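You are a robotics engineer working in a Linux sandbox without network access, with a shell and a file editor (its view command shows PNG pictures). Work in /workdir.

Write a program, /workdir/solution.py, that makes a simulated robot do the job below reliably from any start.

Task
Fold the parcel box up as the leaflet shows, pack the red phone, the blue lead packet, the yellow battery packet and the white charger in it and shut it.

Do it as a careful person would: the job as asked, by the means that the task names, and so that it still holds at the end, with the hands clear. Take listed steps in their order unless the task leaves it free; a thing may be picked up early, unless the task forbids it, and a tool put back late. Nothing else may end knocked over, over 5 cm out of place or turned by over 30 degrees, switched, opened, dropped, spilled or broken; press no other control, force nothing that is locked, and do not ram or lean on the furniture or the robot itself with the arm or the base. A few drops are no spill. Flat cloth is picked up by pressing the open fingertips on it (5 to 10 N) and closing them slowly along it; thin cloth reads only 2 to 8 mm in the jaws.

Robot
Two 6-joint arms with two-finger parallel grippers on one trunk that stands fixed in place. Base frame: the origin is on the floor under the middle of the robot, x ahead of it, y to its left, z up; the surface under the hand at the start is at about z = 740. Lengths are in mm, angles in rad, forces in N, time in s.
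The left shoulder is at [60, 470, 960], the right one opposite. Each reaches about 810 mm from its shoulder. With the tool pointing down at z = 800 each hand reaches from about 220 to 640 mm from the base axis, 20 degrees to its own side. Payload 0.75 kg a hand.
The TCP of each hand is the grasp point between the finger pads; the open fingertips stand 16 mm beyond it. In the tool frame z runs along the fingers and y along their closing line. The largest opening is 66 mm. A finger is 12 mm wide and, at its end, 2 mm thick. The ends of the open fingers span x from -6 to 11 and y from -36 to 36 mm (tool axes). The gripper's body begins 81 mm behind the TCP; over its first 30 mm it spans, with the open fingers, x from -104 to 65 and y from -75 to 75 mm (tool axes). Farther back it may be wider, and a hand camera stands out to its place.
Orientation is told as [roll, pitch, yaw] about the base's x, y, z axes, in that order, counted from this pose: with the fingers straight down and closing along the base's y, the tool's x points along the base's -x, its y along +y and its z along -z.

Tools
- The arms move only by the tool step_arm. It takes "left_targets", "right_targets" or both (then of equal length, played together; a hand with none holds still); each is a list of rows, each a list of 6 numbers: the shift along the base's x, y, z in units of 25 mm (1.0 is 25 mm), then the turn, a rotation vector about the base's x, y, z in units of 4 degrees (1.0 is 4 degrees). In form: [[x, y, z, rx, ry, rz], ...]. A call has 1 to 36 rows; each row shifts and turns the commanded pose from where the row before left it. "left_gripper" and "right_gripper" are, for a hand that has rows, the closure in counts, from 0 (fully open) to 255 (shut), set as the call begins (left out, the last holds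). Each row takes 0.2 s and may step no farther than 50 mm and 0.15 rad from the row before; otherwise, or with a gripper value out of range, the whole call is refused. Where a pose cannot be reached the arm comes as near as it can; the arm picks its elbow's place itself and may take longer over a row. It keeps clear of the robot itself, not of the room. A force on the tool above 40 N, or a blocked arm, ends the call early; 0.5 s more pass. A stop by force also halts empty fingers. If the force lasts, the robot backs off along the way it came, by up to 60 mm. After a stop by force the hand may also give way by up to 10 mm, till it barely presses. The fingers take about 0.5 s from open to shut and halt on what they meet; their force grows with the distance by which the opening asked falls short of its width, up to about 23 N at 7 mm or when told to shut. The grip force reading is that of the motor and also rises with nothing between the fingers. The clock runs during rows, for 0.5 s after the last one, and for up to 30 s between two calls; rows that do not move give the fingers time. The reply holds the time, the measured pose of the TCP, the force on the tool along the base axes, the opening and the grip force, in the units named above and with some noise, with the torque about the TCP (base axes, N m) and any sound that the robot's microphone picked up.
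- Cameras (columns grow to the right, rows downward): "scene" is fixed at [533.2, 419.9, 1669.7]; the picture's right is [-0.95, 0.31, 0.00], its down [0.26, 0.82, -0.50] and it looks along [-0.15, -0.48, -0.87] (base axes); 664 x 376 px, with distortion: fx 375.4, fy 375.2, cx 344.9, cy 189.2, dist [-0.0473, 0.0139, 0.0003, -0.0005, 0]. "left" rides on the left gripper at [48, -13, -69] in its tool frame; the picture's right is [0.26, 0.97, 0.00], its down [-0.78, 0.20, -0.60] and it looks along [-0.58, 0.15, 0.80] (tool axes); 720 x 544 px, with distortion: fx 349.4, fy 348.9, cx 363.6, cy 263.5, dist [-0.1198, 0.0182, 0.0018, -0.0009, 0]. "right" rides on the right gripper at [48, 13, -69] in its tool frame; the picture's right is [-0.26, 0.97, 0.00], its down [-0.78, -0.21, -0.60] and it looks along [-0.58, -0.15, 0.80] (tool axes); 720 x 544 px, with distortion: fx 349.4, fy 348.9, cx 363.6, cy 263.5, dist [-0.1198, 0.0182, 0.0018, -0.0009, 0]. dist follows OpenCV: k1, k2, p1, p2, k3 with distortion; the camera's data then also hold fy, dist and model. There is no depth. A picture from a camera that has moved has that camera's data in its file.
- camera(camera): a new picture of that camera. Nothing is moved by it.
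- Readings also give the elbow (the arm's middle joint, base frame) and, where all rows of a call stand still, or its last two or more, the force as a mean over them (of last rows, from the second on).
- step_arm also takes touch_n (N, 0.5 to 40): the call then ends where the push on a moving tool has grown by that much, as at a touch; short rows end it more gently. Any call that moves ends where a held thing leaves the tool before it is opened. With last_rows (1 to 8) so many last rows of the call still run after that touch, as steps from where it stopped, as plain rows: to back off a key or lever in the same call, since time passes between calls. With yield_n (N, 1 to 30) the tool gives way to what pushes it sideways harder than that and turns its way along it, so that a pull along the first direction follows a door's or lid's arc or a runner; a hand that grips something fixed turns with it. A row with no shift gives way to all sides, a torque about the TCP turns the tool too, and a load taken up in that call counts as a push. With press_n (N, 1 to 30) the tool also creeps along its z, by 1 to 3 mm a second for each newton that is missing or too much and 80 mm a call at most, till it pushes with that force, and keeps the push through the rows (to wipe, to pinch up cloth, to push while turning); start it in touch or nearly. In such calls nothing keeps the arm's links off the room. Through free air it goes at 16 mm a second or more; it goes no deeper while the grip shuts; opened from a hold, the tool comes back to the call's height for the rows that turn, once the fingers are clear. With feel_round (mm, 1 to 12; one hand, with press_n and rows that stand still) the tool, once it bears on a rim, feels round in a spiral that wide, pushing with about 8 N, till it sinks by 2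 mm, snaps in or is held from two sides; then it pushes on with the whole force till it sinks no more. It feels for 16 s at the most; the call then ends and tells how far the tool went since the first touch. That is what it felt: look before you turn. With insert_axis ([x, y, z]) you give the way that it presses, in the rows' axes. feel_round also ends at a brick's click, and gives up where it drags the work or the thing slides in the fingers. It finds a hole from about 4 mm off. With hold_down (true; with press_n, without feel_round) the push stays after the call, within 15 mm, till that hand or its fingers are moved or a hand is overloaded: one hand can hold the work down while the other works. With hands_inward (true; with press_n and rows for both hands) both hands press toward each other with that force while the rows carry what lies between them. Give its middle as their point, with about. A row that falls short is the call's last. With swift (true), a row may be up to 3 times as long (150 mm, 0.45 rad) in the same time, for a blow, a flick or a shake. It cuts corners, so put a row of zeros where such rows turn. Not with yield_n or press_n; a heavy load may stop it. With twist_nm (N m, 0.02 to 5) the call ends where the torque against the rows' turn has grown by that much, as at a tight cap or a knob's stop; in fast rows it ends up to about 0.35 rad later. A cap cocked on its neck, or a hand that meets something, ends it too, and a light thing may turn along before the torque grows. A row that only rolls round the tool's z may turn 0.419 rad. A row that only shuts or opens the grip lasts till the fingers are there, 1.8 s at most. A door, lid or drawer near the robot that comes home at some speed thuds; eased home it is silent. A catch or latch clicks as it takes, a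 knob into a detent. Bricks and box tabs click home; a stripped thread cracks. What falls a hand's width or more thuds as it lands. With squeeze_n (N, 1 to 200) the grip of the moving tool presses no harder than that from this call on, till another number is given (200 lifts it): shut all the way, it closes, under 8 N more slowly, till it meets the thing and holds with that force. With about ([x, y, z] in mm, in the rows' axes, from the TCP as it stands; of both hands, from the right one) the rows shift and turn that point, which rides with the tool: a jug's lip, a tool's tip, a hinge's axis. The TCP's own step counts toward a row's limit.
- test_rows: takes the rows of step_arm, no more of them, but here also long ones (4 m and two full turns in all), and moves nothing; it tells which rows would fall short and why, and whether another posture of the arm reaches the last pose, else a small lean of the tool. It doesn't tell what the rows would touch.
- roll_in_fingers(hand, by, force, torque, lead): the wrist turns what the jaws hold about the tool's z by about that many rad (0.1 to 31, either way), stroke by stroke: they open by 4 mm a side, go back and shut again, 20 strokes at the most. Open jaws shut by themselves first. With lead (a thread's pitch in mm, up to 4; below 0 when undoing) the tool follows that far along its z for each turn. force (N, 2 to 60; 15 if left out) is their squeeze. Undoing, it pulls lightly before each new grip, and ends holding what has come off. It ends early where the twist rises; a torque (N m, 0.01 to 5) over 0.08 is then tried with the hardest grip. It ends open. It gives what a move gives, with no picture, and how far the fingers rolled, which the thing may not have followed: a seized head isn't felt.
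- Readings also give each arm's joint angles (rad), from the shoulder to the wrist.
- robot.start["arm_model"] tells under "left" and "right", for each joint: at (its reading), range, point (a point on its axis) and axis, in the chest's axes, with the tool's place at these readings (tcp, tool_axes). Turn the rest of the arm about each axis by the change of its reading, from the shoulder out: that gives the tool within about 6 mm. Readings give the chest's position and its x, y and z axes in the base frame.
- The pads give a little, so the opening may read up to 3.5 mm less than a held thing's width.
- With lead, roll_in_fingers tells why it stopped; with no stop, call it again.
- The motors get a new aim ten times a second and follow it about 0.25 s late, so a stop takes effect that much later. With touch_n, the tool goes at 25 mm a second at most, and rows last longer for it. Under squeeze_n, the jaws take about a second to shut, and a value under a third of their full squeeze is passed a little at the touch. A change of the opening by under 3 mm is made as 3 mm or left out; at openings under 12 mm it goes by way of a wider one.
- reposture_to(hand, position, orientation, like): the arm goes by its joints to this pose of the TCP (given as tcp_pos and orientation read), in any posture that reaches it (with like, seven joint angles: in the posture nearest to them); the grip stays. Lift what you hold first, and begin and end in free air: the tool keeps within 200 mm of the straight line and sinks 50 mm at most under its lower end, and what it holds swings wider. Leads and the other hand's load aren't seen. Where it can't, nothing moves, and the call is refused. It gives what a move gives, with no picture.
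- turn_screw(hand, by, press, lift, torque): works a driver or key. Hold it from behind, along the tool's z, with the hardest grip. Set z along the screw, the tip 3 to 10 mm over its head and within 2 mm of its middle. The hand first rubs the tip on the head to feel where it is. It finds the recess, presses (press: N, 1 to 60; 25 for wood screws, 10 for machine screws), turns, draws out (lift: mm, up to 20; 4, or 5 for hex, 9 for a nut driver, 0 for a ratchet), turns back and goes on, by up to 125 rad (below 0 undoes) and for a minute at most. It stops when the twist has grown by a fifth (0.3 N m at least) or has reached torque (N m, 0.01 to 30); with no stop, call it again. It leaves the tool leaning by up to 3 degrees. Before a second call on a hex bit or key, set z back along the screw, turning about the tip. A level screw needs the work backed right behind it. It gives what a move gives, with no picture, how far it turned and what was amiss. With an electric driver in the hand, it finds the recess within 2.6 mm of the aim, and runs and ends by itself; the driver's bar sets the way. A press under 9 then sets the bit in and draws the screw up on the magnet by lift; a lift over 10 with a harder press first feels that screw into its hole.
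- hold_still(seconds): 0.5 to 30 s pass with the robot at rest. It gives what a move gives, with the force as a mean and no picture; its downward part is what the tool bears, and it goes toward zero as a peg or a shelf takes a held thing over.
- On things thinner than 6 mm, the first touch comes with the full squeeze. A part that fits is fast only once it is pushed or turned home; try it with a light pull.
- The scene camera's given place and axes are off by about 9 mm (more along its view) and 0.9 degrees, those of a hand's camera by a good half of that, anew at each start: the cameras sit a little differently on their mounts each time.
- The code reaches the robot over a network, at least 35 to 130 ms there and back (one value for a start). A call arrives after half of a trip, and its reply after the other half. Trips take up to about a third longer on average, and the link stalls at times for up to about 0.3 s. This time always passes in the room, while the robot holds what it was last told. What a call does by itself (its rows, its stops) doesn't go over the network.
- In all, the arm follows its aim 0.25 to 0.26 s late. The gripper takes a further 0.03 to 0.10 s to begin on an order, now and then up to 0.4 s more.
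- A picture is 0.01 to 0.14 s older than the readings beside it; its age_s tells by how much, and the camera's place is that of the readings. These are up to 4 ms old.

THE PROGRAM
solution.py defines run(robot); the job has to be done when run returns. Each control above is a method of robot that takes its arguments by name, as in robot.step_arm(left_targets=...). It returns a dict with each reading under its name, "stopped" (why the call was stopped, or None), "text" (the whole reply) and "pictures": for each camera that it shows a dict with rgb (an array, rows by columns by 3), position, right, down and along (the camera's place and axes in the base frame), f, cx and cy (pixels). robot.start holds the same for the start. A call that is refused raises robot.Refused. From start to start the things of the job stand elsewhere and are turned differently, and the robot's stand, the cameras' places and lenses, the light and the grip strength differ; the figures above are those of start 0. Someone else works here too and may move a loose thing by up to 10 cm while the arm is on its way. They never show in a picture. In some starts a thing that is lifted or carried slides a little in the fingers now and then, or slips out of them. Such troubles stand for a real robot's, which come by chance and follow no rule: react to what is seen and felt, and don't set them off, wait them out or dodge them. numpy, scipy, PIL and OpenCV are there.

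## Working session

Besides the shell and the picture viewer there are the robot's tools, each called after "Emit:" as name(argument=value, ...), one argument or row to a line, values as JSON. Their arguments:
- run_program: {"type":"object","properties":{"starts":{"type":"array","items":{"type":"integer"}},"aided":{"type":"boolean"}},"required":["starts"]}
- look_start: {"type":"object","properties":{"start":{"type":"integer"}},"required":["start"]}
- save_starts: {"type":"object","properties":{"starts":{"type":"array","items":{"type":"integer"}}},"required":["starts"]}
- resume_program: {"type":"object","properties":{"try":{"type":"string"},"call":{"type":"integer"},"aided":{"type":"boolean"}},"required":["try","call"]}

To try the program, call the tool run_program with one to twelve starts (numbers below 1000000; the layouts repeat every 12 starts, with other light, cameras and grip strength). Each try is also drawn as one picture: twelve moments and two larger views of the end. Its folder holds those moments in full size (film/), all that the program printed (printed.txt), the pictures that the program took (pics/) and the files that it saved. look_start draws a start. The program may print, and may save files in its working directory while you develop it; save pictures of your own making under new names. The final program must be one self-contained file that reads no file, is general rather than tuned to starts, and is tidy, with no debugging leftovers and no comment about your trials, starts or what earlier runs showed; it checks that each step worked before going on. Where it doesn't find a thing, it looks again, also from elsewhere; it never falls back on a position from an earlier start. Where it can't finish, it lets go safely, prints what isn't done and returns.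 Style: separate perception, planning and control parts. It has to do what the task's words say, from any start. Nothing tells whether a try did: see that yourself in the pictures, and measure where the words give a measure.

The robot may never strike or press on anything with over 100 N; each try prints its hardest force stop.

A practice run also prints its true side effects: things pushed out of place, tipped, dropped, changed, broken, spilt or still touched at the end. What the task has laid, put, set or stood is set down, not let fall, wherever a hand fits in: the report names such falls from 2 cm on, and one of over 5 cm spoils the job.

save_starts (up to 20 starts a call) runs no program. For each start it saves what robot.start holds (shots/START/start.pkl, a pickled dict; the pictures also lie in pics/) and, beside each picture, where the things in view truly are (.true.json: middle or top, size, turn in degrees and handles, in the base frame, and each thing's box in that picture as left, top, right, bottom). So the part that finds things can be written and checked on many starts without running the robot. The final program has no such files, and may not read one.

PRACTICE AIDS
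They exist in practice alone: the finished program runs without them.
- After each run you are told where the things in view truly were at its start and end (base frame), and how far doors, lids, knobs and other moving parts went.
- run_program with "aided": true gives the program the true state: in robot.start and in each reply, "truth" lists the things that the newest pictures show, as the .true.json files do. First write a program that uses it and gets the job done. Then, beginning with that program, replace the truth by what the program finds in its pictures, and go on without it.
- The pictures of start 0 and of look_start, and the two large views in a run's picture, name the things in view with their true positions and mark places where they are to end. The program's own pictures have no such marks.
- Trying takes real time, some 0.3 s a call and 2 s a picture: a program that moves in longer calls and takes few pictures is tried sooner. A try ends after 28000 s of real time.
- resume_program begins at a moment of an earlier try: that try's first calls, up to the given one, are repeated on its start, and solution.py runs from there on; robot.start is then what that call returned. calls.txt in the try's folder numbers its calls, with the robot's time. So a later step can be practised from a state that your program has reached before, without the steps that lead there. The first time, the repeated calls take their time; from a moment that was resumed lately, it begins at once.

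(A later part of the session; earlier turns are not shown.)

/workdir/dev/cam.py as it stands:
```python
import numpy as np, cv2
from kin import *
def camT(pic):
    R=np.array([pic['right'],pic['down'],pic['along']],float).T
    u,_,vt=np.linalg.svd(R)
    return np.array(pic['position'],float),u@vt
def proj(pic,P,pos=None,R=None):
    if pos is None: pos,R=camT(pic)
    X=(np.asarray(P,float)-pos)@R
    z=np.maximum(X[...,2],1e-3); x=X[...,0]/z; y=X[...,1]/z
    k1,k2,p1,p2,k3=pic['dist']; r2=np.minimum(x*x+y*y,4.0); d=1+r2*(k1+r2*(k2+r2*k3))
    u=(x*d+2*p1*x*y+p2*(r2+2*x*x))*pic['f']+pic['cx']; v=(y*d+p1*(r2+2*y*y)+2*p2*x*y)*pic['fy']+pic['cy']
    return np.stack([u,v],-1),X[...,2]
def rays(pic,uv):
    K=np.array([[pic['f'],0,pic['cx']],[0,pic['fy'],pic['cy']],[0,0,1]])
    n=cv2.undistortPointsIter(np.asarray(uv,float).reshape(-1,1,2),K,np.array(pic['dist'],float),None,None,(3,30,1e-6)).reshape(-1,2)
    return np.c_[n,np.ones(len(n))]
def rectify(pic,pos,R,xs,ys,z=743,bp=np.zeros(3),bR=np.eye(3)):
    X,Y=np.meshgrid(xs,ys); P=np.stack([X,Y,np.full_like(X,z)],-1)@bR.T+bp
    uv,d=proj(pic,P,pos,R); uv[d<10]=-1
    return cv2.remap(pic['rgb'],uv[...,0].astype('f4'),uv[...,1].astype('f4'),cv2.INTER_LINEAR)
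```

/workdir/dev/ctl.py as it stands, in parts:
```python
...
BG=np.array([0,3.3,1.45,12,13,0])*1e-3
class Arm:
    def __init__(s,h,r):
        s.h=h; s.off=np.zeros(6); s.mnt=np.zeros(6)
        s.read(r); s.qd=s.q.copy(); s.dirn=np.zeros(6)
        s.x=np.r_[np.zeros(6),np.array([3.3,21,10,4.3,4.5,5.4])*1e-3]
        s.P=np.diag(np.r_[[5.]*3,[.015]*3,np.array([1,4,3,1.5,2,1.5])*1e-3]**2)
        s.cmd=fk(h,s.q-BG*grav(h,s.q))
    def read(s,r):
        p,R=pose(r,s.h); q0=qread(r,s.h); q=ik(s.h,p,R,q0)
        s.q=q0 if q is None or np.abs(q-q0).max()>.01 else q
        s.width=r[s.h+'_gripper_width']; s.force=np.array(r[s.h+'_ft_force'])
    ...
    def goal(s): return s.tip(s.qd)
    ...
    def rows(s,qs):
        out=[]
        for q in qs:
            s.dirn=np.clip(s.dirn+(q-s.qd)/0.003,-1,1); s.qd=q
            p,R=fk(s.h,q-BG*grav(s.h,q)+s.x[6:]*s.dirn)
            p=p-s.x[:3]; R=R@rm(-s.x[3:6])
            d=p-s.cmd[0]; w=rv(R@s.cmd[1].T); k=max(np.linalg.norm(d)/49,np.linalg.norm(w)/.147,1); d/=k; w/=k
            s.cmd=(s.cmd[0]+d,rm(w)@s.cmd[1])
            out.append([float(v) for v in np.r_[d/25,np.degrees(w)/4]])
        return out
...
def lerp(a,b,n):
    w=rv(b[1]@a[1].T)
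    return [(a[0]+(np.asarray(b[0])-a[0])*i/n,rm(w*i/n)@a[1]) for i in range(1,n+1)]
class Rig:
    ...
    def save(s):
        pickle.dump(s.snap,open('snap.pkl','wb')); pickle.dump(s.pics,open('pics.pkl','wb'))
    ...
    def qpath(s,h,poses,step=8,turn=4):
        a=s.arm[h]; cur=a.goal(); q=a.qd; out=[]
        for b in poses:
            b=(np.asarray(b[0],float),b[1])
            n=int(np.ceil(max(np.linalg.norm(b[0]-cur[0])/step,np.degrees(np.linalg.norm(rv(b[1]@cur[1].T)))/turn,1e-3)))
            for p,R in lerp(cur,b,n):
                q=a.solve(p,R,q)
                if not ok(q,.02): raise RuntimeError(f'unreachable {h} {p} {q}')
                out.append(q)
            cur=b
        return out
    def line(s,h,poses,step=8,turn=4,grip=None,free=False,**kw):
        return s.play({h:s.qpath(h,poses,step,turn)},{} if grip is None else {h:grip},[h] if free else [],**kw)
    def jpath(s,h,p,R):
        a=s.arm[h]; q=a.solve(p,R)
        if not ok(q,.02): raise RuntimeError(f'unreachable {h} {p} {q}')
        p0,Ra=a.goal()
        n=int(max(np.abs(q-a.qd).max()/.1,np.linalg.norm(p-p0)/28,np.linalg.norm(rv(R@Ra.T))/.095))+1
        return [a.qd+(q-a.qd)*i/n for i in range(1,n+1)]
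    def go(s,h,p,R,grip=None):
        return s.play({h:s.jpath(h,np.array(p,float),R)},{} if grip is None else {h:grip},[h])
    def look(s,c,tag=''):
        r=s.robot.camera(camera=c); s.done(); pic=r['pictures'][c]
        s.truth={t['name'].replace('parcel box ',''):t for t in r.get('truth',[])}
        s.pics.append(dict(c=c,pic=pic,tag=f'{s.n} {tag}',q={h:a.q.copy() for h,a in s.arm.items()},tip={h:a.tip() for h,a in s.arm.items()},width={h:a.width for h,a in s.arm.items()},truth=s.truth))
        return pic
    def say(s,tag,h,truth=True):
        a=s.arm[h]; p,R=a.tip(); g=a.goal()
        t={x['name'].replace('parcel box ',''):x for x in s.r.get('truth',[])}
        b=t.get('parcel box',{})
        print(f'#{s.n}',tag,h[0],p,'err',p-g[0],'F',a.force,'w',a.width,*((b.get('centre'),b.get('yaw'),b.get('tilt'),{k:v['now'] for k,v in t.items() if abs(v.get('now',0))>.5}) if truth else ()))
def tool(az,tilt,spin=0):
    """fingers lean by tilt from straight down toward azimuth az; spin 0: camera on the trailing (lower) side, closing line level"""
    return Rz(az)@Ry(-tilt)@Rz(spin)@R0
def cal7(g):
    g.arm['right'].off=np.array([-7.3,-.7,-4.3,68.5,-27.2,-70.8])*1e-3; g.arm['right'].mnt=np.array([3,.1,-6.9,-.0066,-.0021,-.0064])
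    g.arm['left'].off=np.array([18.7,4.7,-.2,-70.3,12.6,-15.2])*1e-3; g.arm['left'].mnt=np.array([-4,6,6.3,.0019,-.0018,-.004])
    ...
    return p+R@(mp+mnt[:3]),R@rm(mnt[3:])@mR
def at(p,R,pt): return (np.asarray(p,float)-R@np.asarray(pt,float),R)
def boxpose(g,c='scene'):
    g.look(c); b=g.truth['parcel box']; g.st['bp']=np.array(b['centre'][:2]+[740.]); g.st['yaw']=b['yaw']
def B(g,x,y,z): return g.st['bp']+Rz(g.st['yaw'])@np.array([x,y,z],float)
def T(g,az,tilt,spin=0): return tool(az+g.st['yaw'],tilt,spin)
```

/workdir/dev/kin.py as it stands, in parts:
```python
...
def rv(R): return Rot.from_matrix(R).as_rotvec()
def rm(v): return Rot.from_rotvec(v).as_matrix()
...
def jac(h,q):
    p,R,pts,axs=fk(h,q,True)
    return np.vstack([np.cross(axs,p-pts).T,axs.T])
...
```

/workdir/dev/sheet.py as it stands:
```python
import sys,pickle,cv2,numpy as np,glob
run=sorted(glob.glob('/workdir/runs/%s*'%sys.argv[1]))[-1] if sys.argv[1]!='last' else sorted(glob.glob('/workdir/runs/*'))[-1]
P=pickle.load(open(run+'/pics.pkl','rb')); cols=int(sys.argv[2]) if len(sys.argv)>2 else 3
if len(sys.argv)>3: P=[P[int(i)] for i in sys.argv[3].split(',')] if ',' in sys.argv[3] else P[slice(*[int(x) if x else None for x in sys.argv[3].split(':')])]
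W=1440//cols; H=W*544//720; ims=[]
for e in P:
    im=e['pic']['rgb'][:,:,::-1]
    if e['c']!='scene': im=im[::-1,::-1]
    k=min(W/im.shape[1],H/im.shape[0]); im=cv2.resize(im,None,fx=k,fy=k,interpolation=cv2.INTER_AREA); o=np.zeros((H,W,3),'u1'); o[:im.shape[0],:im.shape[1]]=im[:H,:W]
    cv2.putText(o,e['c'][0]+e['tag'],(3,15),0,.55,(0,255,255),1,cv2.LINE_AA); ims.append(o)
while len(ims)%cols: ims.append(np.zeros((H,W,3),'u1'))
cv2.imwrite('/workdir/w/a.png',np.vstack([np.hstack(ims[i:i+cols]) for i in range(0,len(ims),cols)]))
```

```bash
cd /workdir; python3 - <<'EOF'
s=open('dev/ctl.py').read()
s=s.replace("s.read(r); s.qd=s.q.copy(); s.dirn=np.zeros(6)","s.read(r); s.qd=s.q.copy(); s.qe=s.q.copy(); s.F=np.zeros(3); s.dirn=np.zeros(6)")
s=s.replace("""        for q in qs:
            s.dirn=np.clip(s.dirn+(q-s.qd)/0.003,-1,1); s.qd=q
""","""        for q in qs:
            s.qd=q[:6]; s.F=q[6:]; q=s.qd+CJ*(jac(s.h,s.qd)[:3].T@s.F)*1e-3
            s.dirn=np.clip(s.dirn+(q-s.qe)/0.003,-1,1); s.qe=q
""")
s=s.replace("class Arm:","CJ=1/np.array([130,250,400,80,80,10.])\nclass Arm:")
s=s.replace("""a=s.arm[h]; cur=a.goal(); q=a.qd; out=[]
        for b in poses:
            b=(np.asarray(b[0],float),b[1])
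            n=int(np.ceil(max(""","""a=s.arm[h]; cur=a.goal(); q=a.qd; F0=a.F; out=[]
        for b in poses:
            F=np.array(b[2] if len(b)>2 else (0,0,0),float); b=(np.asarray(b[0],float),b[1])
            n=int(np.ceil(max(np.linalg.norm(F-F0)/5,""")
s=s.replace("for p,R in lerp(cur,b,n):","for i,(p,R) in enumerate(lerp(cur,b,n)):")
s=s.replace("""out.append(q)
            cur=b""","""out.append(np.r_[q,F0+(F-F0)*(i+1)/n])
            cur=b; F0=F""")
s=s.replace("return [a.qd+(q-a.qd)*i/n for i in range(1,n+1)]","return [np.r_[a.qd+(q-a.qd)*i/n,0,0,0] for i in range(1,n+1)]")
s=s.replace("def at(p,R,pt): return (np.asarray(p,float)-R@np.asarray(pt,float),R)","def at(p,R,pt=(0,0,0),F=(0,0,0)): return (np.asarray(p,float)-R@np.asarray(pt,float),R,np.asarray(F,float))")
s=s.replace("""{k:v['now'] for k,v in t.items() if abs(v.get('now',0))>.5}""","""' '.join(f"{''.join(w[0] for w in k.split()) if ' ' in k else k}={v['now']:.0f}" for k,v in sorted(t.items()) if abs(v.get('now',0))>1.5)""")
s+='''
def low(R,w=66):
    """lowest fingertip corner (tool frame)"""
    c=np.array([[x,y*(w/2+e),0] for x in (-3,9) for y in (-1,1) for e in (0,2)]); z=c@R[2]
    return c[z<z.min()+.3].mean(0)
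def V(g,x,y,z): return Rz(g.st['yaw'])@np.array([x,y,z],float)
def press(g,h,p,R,F=12,w=66,grip=0):
    pt=low(R,w); pt[1]*=abs(R[2,1])>.02
    g.go(h,*at(p+[0,0,70],R,pt)[:2],grip=grip)
    g.line(h,[at(p+[0,0,8],R,pt)],step=12,free=True)
    g.line(h,[at(p,R,pt),at(p,R,pt,(0,0,-F))],step=4)
def rise(g,h,dz=70,**k):
    p,R=g.arm[h].goal(); g.line(h,[(p,R),(p+[0,0,dz],R)],step=15,free=True,**k)
def drag(g,h,C,yaw,F=12):
    p,R=g.arm[h].goal(); M=Rz(yaw-g.st['yaw']); C=np.array([*C,740.]); n=8; w=rv(M); ps=[]
    for i in range(1,n+1):
        Mi=rm(w*i/n); ps.append([g.st['bp']+(C-g.st['bp'])*i/n+Mi@(p-g.st['bp']),Mi@R])
    d=ps[-1][0]-p; d=d/max(np.linalg.norm(d),15)*.35*F
    g.line(h,[(a,b,d+[0,0,-F]) for a,b in ps]+[(*ps[-1],(0,0,-F))])
    g.st['bp']=C; g.st['yaw']=yaw
'''
open('dev/ctl.py','w').write(s)
EOF
cat > solution.py <<'EOF'
import sys; sys.path.insert(0,'/workdir/dev')
from ctl import *
def run(robot):
    g=Rig(robot); cal7(g)
    try:
        g.st['bp']=np.array([374,-13,740.]); g.st['yaw']=-173
        press(g,'right',B(g,0,50,2.6),T(g,-90,10)); g.say('press','right')
        drag(g,'right',(430,-70),-180); g.say('drag','right')
        rise(g,'right'); g.go('right',[350,-250,900],tool(60,10)); boxpose(g,'right'); g.say('up','right')
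        press(g,'left',B(g,0,-40,2.6),T(g,100,35),F=15); boxpose(g,'right'); g.say('hold','left')
        for sx in (1,):
            R=Rz(g.st['yaw'])@Ry(8*sx)@tool(-90,25); pt=low(R); pt[1]=33*np.sign(pt[1])
            P=lambda r,th,dz=0:B(g,sx*(101.5+r*np.cos(np.radians(th))),25,1.3+r*np.sin(np.radians(th))+dz)
            U=lambda f,th:V(g,-sx*f*np.cos(np.radians(th)),0,-f*np.sin(np.radians(th)))
            g.go('right',*at(P(64,0,40),R,pt)[:2]); g.line('right',[at(P(64,0,8),R,pt)],free=True); g.say('above','right')
            g.line('right',[at(P(64,0,-1.3),R,pt),at(P(64,0,-1.3),R,pt,(0,0,-3))],step=3); g.say('table','right')
            g.line('right',[at(P(55,0,-1.3),R,pt,U(3,0)+[0,0,-3]),at(P(55,0,-1.3),R,pt,U(6,0)+[0,0,-2])],step=3); g.look('right'); g.say('edge','right')
            for th in (10,20,30,40,50,60,70):
                g.line('right',[at(P(55,th),R,pt,U(4,th))],step=4); g.say(f'arc{th}','right')
            g.look('right')
            g.line('right',[at(P(70,70),R,pt),at(P(75,40),R,pt),at(P(72,0,4),R,pt)],step=8); g.look('right'); g.say(f'rel','right')
            for top in (100,120,135,150):
                g.line('right',[at(P(40,0,6),R,pt)]+[at(P(40,th,0)+V(g,sx*1.3*np.sin(np.radians(th)),0,-1.3*np.cos(np.radians(th))),R,pt) for th in range(20,top+1,5)],step=8); g.say(f'fold{top}','right')
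                if top==135: g.look('right')
                g.line('right',[at(P(40,th),R,pt) for th in range(top,19,-10)]+[at(P(60,0,6),R,pt)],step=8); g.say(f'rel','right')
        g.look('left'); g.look('scene')
    finally: g.save()
EOF
```

```text
(no output)
```

Emit:
run_program(
  starts=[7],
  aided=true,
)

```text
start 7: the program ran to its end; ended at 80 s after 37 calls; force stops 0; side effects: px box is still touched; picture: runs/009_start7/film.png
truly, at the start (base frame, mm): parcel box middle [374.0, -13.0, 741.0], turned -173.0 degrees; red phone middle [289.0, 369.0, 748.0], turned -99.0 degrees; parcel box inside top [375.0, -14.0, 743.0], turned -173.0 degrees; blue lead packet middle [414.0, 263.0, 750.0], turned 144.0 degrees; yellow battery packet middle [570.0, 366.0, 748.0], turned 21.0 degrees; white charger middle [302.0, 276.0, 752.0], turned 53.0 degrees; parcel box right side middle [246.0, -28.0, 741.0], turned to 0.0 degrees (shut 90.0, open 0.0); parcel box right front ear middle [233.0, 79.0, 741.0], turned to -0.0 degrees (shut 90.0, open 0.0); parcel box front wall middle [361.0, 96.0, 741.0], turned to -0.0 degrees (shut 90.0, open 0.0); parcel box wall top middle [358.0, 127.0, 741.0], turned to -0.0 degrees (shut 90.0, open 0.0); parcel box right back ear middle [259.0, -135.0, 741.0], turned to 0.0 degrees (shut 90.0, open 0.0); parcel box inner wall middle [354.0, 157.0, 741.0], turned to -0.0 degrees (shut 90.0, open 0.0); parcel box back wall middle [387.0, -121.0, 741.0], turned to -0.0 degrees (shut 90.0, open 0.0); parcel box left side middle [503.0, 3.0, 741.0], turned to 0.0 degrees (shut 90.0, open 0.0); parcel box left front ear middle [490.0, 110.0, 741.0], turned to -0.0 degrees (shut 90.0, open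 0.0); parcel box right lid wing middle [283.0, -242.0, 741.0], turned to 0.0 degrees (shut 90.0, open 0.0)
truly, at the end (base frame, mm): parcel box middle [416.0, -54.0, 741.0], turned -175.0 degrees; red phone middle [289.0, 369.0, 748.0], turned -99.0 degrees; parcel box inside top [416.0, -56.0, 743.0], turned -175.0 degrees; blue lead packet middle [414.0, 263.0, 750.0], turned 144.0 degrees; yellow battery packet middle [570.0, 366.0, 748.0], turned 21.0 degrees; white charger middle [302.0, 276.0, 752.0], turned 53.0 degrees; parcel box right side middle [288.0, -66.0, 742.0], turned to 0.1 degrees (shut 90.0, open 0.0); parcel box front wall middle [406.0, 54.0, 742.0], turned to 0.0 degrees (shut 90.0, open 0.0); parcel box right back ear middle [297.0, -173.0, 742.0], turned to 0.1 degrees (shut 90.0, open 0.0); parcel box wall top middle [403.0, 85.0, 742.0], turned to -0.0 degrees (shut 90.0, open 0.0); parcel box left side middle [545.0, -43.0, 742.0], turned to 0.1 degrees (shut 90.0, open 0.0); parcel box inner wall middle [401.0, 115.0, 742.0], turned to -0.0 degrees (shut 90.0, open 0.0); parcel box right front ear middle [278.0, 41.0, 742.0], turned to 0.0 degrees (shut 90.0, open 0.0); parcel box back wall middle [426.0, -163.0, 741.0], turned to 0.0 degrees (shut 90.0, open 0.0); parcel box left front ear middle [535.0, 64.0, 742.0], turned to -0.0 degrees (shut 90.0, open 0.0); parcel box right lid wing middle [318.0, -281.0, 742.0], turned to 0.0 degrees (shut 90.0, open 0.0)
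truly, parts that move: parcel box right side turns from 90 (shut) to 0 (open) degrees: 0 at the start, 0 to 0.3 on the way, 0.1 at the end; parcel box right front ear turns from 90 (shut) to 0 (open) degrees: -0 at the start, -0 to -0 on the way, 0 at the end; parcel box front wall turns from 90 (shut) to 0 (open) degrees: -0 at the start, -0 to 0.1 on the way, 0 at the end; parcel box wall top turns from 90 (shut) to 0 (open) degrees: -0 at the start, -0 to -0 on the way, -0 at the end; parcel box right back ear turns from 90 (shut) to 0 (open) degrees: 0 at the start, 0 to 0.1 on the way, 0.1 at the end; parcel box inner wall turns from 90 (shut) to 0 (open) degrees: -0 at the start, -0 to -0 on the way, -0 at the end; parcel box back wall turns from 90 (shut) to 0 (open) degrees: -0 at the start, -0 to -0 on the way, 0 at the end; parcel box left side turns from 90 (shut) to 0 (open) degrees: 0 at the start, 0 to 0.1 on the way, 0.1 at the end
r [-0.6 -1.7 -1.3] F [ 3.3  3.4 16.5] w 65.8 [375.0, -12.0, 741.0] -173.0 0 
#4 drag r [ 430.6 -113.7  743.4] err [ 0.6 -2.6 -0.8] F [9.6 5.1 4.3] w 66.0 [417.0, -56.0, 741.0] -175.0 0 
#7 up r [ 350.7 -248.8  900.6] err [0.7 1.2 0.6] F [ 5.7  4.7 -0.7] w 66.0 [417.0, -56.0, 741.0] -175.0 0 
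#11 hold l [414.6 -24.6 747.9] err [-0.8 -1.3  0.2] F [ 7.6 -9.1 16.8] w 66.0 [417.0, -56.0, 741.0] -175.0 0 
#13 above r [283.4 -85.9 754.6] err [-2.2 -1.5 -3.1] F [1.1 0.3 2.8] w 66.0 [417.0, -56.0, 741.0] -175.0 0 
#14 table r [282.8 -85.8 747.1] err [-2.9 -1.4 -1.3] F [-1.1 -3.9 10.2] w 66.0 [417.0, -56.0, 741.0] -175.0 0 
#16 edge r [297.9 -85.3 748. ] err [ 3.3 -1.7 -0.4] F [-7.7 -3.7  1.3] w 66.0 [417.0, -55.0, 741.0] -175.0 0 
#17 arc10 r [300.2 -84.5 759.6] err [ 4.8 -0.9  0.4] F [-1.2 -0.5 -3.9] w 66.0 [417.0, -55.0, 741.0] -175.0 0 
#18 arc20 r [303.8 -85.  768.9] err [ 5.9 -1.6  0.5] F [-2.4 -1.7 -4.9] w 66.0 [417.0, -55.0, 741.0] -175.0 0 
#19 arc30 r [306.5 -84.9 776.5] err [ 4.6 -1.9 -0.7] F [-1.1 -1.4 -4.5] w 66.0 [417.0, -55.0, 741.0] -175.0 0 
#20 arc40 r [310.9 -85.5 783.4] err [ 3.5 -3.  -1.6] F [-1.9 -0.8 -5.2] w 66.0 [417.0, -55.0, 741.0] -175.0 0 
#21 arc50 r [316.5 -84.9 789.4] err [ 2.3 -3.  -2.4] F [-2.  -1.  -5.4] w 66.0 [417.0, -55.0, 741.0] -175.0 0 
#22 arc60 r [324.1 -84.4 794.7] err [ 2.1 -3.2 -2.6] F [-1.5 -1.  -5.6] w 66.0 [417.0, -55.0, 741.0] -175.0 0 
#23 arc70 r [330.9 -83.7 797.2] err [ 0.3 -3.2 -4.2] F [-5.6 -5.5  1. ] w 66.0 [417.0, -55.0, 741.0] -175.0 0 
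#26 rel r [276.7 -85.9 752.1] err [-0.9 -0.8 -1.5] F [2.  1.6 3.4] w 66.0 [417.0, -55.0, 741.0] -175.0 0 
#27 fold100 r [354.1 -79.8 786.8] err [-0.9 -1.5 -2.5] F [-5.9 -6.4  1.7] w 66.0 [416.0, -55.0, 741.0] -175.0 0 
#28 rel r [289.7 -83.9 755.5] err [ 0.1  0.2 -0.2] F [ 4.8  5.3 -4.2] w 66.0 [416.0, -55.0, 741.0] -175.0 0 
#29 fold120 r [367.5 -78.5 783.2] err [-0.6 -1.3 -1.7] F [-6.  -5.5  1.6] w 66.0 [416.0, -55.0, 741.0] -175.0 0 
#30 rel r [290.2 -84.2 755. ] err [ 0.6 -0.2 -0.7] F [ 4.5  5.2 -4.2] w 66.0 [416.0, -55.0, 741.0] -175.0 0 
#31 fold135 r [375.  -77.2 776.9] err [-1.6 -0.8 -2. ] F [-5.9 -5.1  1.5] w 66.0 [416.0, -55.0, 741.0] -175.0 0 
#33 rel r [289.2 -83.6 754.7] err [-0.4  0.5 -1. ] F [1.5 2.7 0.9] w 66.0 [416.0, -55.0, 741.0] -175.0 0 
#34 fold150 r [382.1 -75.8 768.6] err [-1.1  0.  -2.2] F [-4.6 -3.9  2.8] w 66.0 [416.0, -54.0, 741.0] -175.0 0 
#35 rel r [290.1 -83.3 755.6] err [ 0.5  0.8 -0. ] F [ 4.   5.9 -4.7] w 66.0 [416.0, -54.0, 741.0] -175.0 0
```

```bash
cd /workdir; python3 dev/sheet.py last 4; head -8 runs/009*/printed.txt
```

```text
#3 press r [378.4 -55.5 742.9] err [-0.6 -1.7 -1.3] F [ 3.3  3.4 16.5] w 65.8 [375.0, -12.0, 741.0] -173.0 0 
#4 drag r [ 430.6 -113.7  743.4] err [ 0.6 -2.6 -0.8] F [9.6 5.1 4.3] w 66.0 [417.0, -56.0, 741.0] -175.0 0 
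#7 up r [ 350.7 -248.8  900.6] err [0.7 1.2 0.6] F [ 5.7  4.7 -0.7] w 66.0 [417.0, -56.0, 741.0] -175.0 0 
#11 hold l [414.6 -24.6 747.9] err [-0.8 -1.3  0.2] F [ 7.6 -9.1 16.8] w 66.0 [417.0, -56.0, 741.0] -175.0 0 
#13 above r [283.4 -85.9 754.6] err [-2.2 -1.5 -3.1] F [1.1 0.3 2.8] w 66.0 [417.0, -56.0, 741.0] -175.0 0 
#14 table r [282.8 -85.8 747.1] err [-2.9 -1.4 -1.3] F [-1.1 -3.9 10.2] w 66.0 [417.0, -56.0, 741.0] -175.0 0 
#16 edge r [297.9 -85.3 748. ] err [ 3.3 -1.7 -0.4] F [-7.7 -3.7  1.3] w 66.0 [417.0, -55.0, 741.0] -175.0 0 
#17 arc10 r [300.2 -84.5 759.6] err [ 4.8 -0.9  0.4] F [-1.2 -0.5 -3.9] w 66.0 [417.0, -55.0, 741.0] -175.0 0 
```

View /workdir/w/a.png

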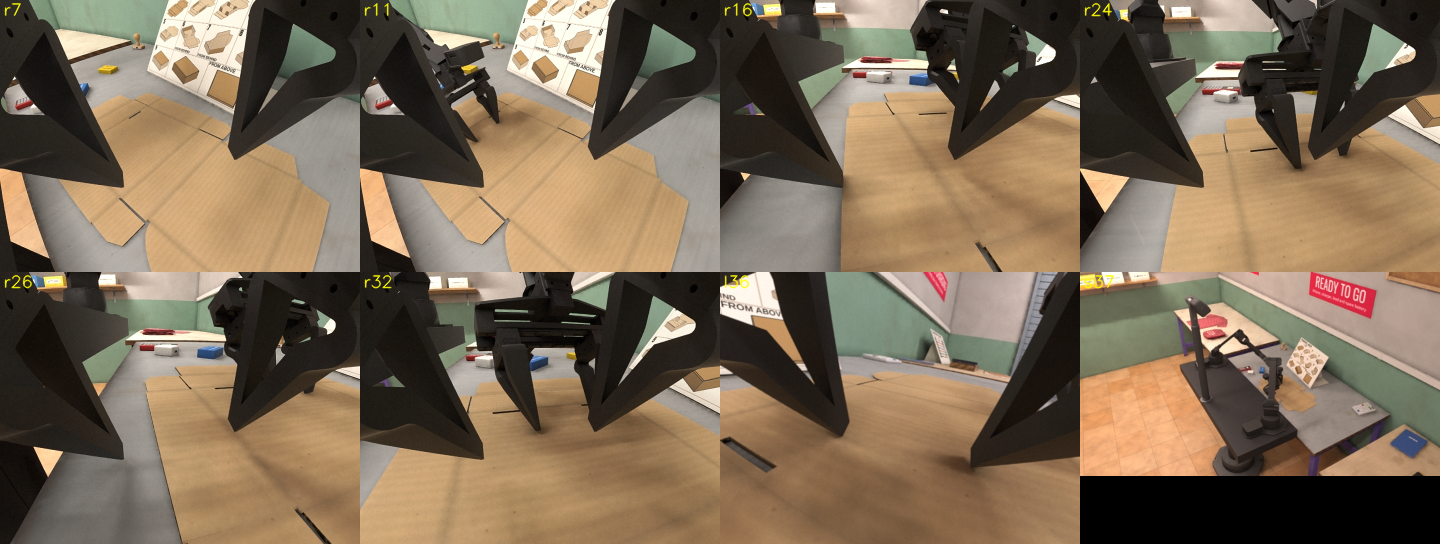

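```bash
cd /workdir; ls; ls runs dev w; cat dev/ctl.py
```

```text
dev
pics
runs
shots
solution.py
start0
w
dev:
__pycache__
cam.py
ctl.py
flatfit.py
kin.py
sheet.py

runs:
002_start11
003_start11
004_start11
005_start7
006_start7
007_start7
008_start7
009_start7

w:
a.png
b.png
fits.pkl
mosaic.png
t1.py
t2.py
import numpy as np, pickle, os
from kin import *
from cam import *
np.set_printoptions(precision=1,suppress=True,linewidth=200)
TIP=16.
def grav(h,q):
    p,R,pts,axs=fk(h,q,True)
    m=[(1,(pts[1]+pts[2])/2,.8),(2,(pts[2]+pts[3])/2,.35),(3,(pts[3]+pts[4])/2,.4),(4,(pts[4]+pts[5])/2,.15),(5,p+R@[-10,0,-105],.65)]
    return np.array([sum(axs[j]@np.cross(c-pts[j],[0,0,-9.81e-3*w]) for k,c,w in m if k>=j) for j in range(6)])
BG=np.array([0,3.3,1.45,12,13,0])*1e-3
CJ=1/np.array([130,250,400,80,80,10.])
class Arm:
    def __init__(s,h,r):
        s.h=h; s.off=np.zeros(6); s.mnt=np.zeros(6)
        s.read(r); s.qd=s.q.copy(); s.qe=s.q.copy(); s.F=np.zeros(3); s.dirn=np.zeros(6)
        s.x=np.r_[np.zeros(6),np.array([3.3,21,10,4.3,4.5,5.4])*1e-3]
        s.P=np.diag(np.r_[[5.]*3,[.015]*3,np.array([1,4,3,1.5,2,1.5])*1e-3]**2)
        s.cmd=fk(h,s.q-BG*grav(h,s.q))
    def read(s,r):
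        p,R=pose(r,s.h); q0=qread(r,s.h); q=ik(s.h,p,R,q0)
        s.q=q0 if q is None or np.abs(q-q0).max()>.01 else q
        s.width=r[s.h+'_gripper_width']; s.force=np.array(r[s.h+'_ft_force'])
    def tip(s,q=None):
        p,R=fk(s.h,(s.q if q is None else q)+s.off); return p+TIP*R[:,2],R
    def goal(s): return s.tip(s.qd)
    def solve(s,p,R,near=None):
        q=ik(s.h,np.asarray(p,float)-TIP*R[:,2],R,(s.qd if near is None else near)+s.off)
        return None if q is None else q-s.off
    def rows(s,qs):
        out=[]
        for q in qs:
            s.qd=q[:6]; s.F=q[6:]; q=s.qd+CJ*(jac(s.h,s.qd)[:3].T@s.F)*1e-3
            s.dirn=np.clip(s.dirn+(q-s.qe)/0.003,-1,1); s.qe=q
            p,R=fk(s.h,q-BG*grav(s.h,q)+s.x[6:]*s.dirn)
            p=p-s.x[:3]; R=R@rm(-s.x[3:6])
            d=p-s.cmd[0]; w=rv(R@s.cmd[1].T); k=max(np.linalg.norm(d)/49,np.linalg.norm(w)/.147,1); d/=k; w/=k
            s.cmd=(s.cmd[0]+d,rm(w)@s.cmd[1])
            out.append([float(v) for v in np.r_[d/25,np.degrees(w)/4]])
        return out
    def learn(s):
        pc,Rc=s.cmd[0]+s.x[:3],s.cmd[1]@rm(s.x[3:6]); qc=ik(s.h,pc,Rc,s.q)
        if qc is None: return
        e=s.q-(qc+BG*grav(s.h,s.q)-s.x[6:]*s.dirn)
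        Ji=np.linalg.inv(jac(s.h,qc)); H=np.c_[Ji[:,:3],Ji[:,3:]@Rc,-np.diag(s.dirn)]
        N=np.diag((np.array([1.3,3,4,3,3.5,3.5])*1e-3)**2+(s.x[6:]*(1-np.abs(s.dirn)))**2)
        K=s.P@H.T@np.linalg.inv(H@s.P@H.T+N); s.x=s.x+K@e; s.P=s.P-K@H@s.P
def lerp(a,b,n):
    w=rv(b[1]@a[1].T)
    return [(a[0]+(np.asarray(b[0])-a[0])*i/n,rm(w*i/n)@a[1]) for i in range(1,n+1)]
class Rig:
    def __init__(s,robot,resume=None):
        s.robot=robot; s.n=0; s.snap={}; s.pics=[]; s.st={}
        s.arm={h:Arm(h,robot.start) for h in('left','right')}
        s.r=robot.start
        if resume:
            s.snap={k:v for k,v in pickle.load(open(f'/workdir/runs/{resume[0]}/snap.pkl','rb')).items() if k<=resume[1]}
            s.n=resume[1]; s.arm,s.st=pickle.loads(s.snap[s.n])
    def done(s):
        s.n+=1; s.snap[s.n]=pickle.dumps((s.arm,s.st))
    def save(s):
        pickle.dump(s.snap,open('snap.pkl','wb')); pickle.dump(s.pics,open('pics.pkl','wb'))
    def play(s,qs,grip={},free=(),**kw):
        n=max(len(v) for v in qs.values())
        qs={h:list(v)+[v[-1]]*(n-len(v)) for h,v in qs.items()}
        for i in range(0,n,36):
            a={h+'_targets':s.arm[h].rows(v[i:i+36]) for h,v in qs.items()}
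            a.update({h+'_gripper':int(g) for h,g in grip.items()})
            s.r=r=s.robot.step_arm(**a,**kw)
            for h in s.arm: s.arm[h].read(r)
            if i+36>=n and not r['stopped']:
                for h in free: s.arm[h].learn()
            s.done()
            extra=[l for l in r['text'].split('\n') if not l.startswith(('left','right','chest','time','truth'))]
            if r['stopped'] or extra: print('  #%d'%s.n,r['stopped'],extra)
            if r['stopped']: break
        return r
    def qpath(s,h,poses,step=8,turn=4):
        a=s.arm[h]; cur=a.goal(); q=a.qd; F0=a.F; out=[]
        for b in poses:
            F=np.array(b[2] if len(b)>2 else (0,0,0),float); b=(np.asarray(b[0],float),b[1])
            n=int(np.ceil(max(np.linalg.norm(F-F0)/5,np.linalg.norm(b[0]-cur[0])/step,np.degrees(np.linalg.norm(rv(b[1]@cur[1].T)))/turn,1e-3)))
            for i,(p,R) in enumerate(lerp(cur,b,n)):
                q=a.solve(p,R,q)
                if not ok(q,.02): raise RuntimeError(f'unreachable {h} {p} {q}')
                out.append(np.r_[q,F0+(F-F0)*(i+1)/n])
            cur=b; F0=F
        return out
    def line(s,h,poses,step=8,turn=4,grip=None,free=False,**kw):
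        return s.play({h:s.qpath(h,poses,step,turn)},{} if grip is None else {h:grip},[h] if free else [],**kw)
    def jpath(s,h,p,R):
        a=s.arm[h]; q=a.solve(p,R)
        if not ok(q,.02): raise RuntimeError(f'unreachable {h} {p} {q}')
        p0,Ra=a.goal()
        n=int(max(np.abs(q-a.qd).max()/.1,np.linalg.norm(p-p0)/28,np.linalg.norm(rv(R@Ra.T))/.095))+1
        return [np.r_[a.qd+(q-a.qd)*i/n,0,0,0] for i in range(1,n+1)]
    def go(s,h,p,R,grip=None):
        return s.play({h:s.jpath(h,np.array(p,float),R)},{} if grip is None else {h:grip},[h])
    def look(s,c,tag=''):
        r=s.robot.camera(camera=c); s.done(); pic=r['pictures'][c]
        s.truth={t['name'].replace('parcel box ',''):t for t in r.get('truth',[])}
        s.pics.append(dict(c=c,pic=pic,tag=f'{s.n} {tag}',q={h:a.q.copy() for h,a in s.arm.items()},tip={h:a.tip() for h,a in s.arm.items()},width={h:a.width for h,a in s.arm.items()},truth=s.truth))
        return pic
    def say(s,tag,h,truth=True):
        a=s.arm[h]; p,R=a.tip(); g=a.goal()
        t={x['name'].replace('parcel box ',''):x for x in s.r.get('truth',[])}
        b=t.get('parcel box',{})
        print(f'#{s.n}',tag,h[0],p,'err',p-g[0],'F',a.force,'w',a.width,*((b.get('centre'),b.get('yaw'),b.get('tilt'),' '.join(f"{''.join(w[0] for w in k.split()) if ' ' in k else k}={v['now']:.0f}" for k,v in sorted(t.items()) if abs(v.get('now',0))>1.5)) if truth else ()))
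def tool(az,tilt,spin=0):
    """fingers lean by tilt from straight down toward azimuth az; spin 0: camera on the trailing (lower) side, closing line level"""
    return Rz(az)@Ry(-tilt)@Rz(spin)@R0
def cal7(g):
    g.arm['right'].off=np.array([-7.3,-.7,-4.3,68.5,-27.2,-70.8])*1e-3; g.arm['right'].mnt=np.array([3,.1,-6.9,-.0066,-.0021,-.0064])
    g.arm['left'].off=np.array([18.7,4.7,-.2,-70.3,12.6,-15.2])*1e-3; g.arm['left'].mnt=np.array([-4,6,6.3,.0019,-.0018,-.004])
CAMP={'right':np.array([47.9,12.9,-69.6]),'left':np.array([47.2,-12.8,-69.8])}
def truecam(e,mnt,off):
    h=e['c']; p,R=fk(h,e['q'][h]); cp,cR=camT(e['pic']); mp=R.T@(cp-p); mR=R.T@cR
    p,R=fk(h,e['q'][h]+off)
    return p+R@(mp+mnt[:3]),R@rm(mnt[3:])@mR
def at(p,R,pt=(0,0,0),F=(0,0,0)): return (np.asarray(p,float)-R@np.asarray(pt,float),R,np.asarray(F,float))
def boxpose(g,c='scene'):
    g.look(c); b=g.truth['parcel box']; g.st['bp']=np.array(b['centre'][:2]+[740.]); g.st['yaw']=b['yaw']
def B(g,x,y,z): return g.st['bp']+Rz(g.st['yaw'])@np.array([x,y,z],float)
def T(g,az,tilt,spin=0): return tool(az+g.st['yaw'],tilt,spin)

def low(R,w=66):
    """lowest fingertip corner (tool frame)"""
    c=np.array([[x,y*(w/2+e),0] for x in (-3,9) for y in (-1,1) for e in (0,2)]); z=c@R[2]
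    return c[z<z.min()+.3].mean(0)
def V(g,x,y,z): return Rz(g.st['yaw'])@np.array([x,y,z],float)
def press(g,h,p,R,F=12,w=66,grip=0):
    pt=low(R,w); pt[1]*=abs(R[2,1])>.02
    g.go(h,*at(p+[0,0,70],R,pt)[:2],grip=grip)
    g.line(h,[at(p+[0,0,8],R,pt)],step=12,free=True)
    g.line(h,[at(p,R,pt),at(p,R,pt,(0,0,-F))],step=4)
def rise(g,h,dz=70,**k):
    p,R=g.arm[h].goal(); g.line(h,[(p,R),(p+[0,0,dz],R)],step=15,free=True,**k)
def drag(g,h,C,yaw,F=12):
    p,R=g.arm[h].goal(); M=Rz(yaw-g.st['yaw']); C=np.array([*C,740.]); n=8; w=rv(M); ps=[]
    for i in range(1,n+1):
        Mi=rm(w*i/n); ps.append([g.st['bp']+(C-g.st['bp'])*i/n+Mi@(p-g.st['bp']),Mi@R])
    d=ps[-1][0]-p; d=d/max(np.linalg.norm(d),15)*.35*F
    g.line(h,[(a,b,d+[0,0,-F]) for a,b in ps]+[(*ps[-1],(0,0,-F))])
    g.st['bp']=C; g.st['yaw']=yaw
```

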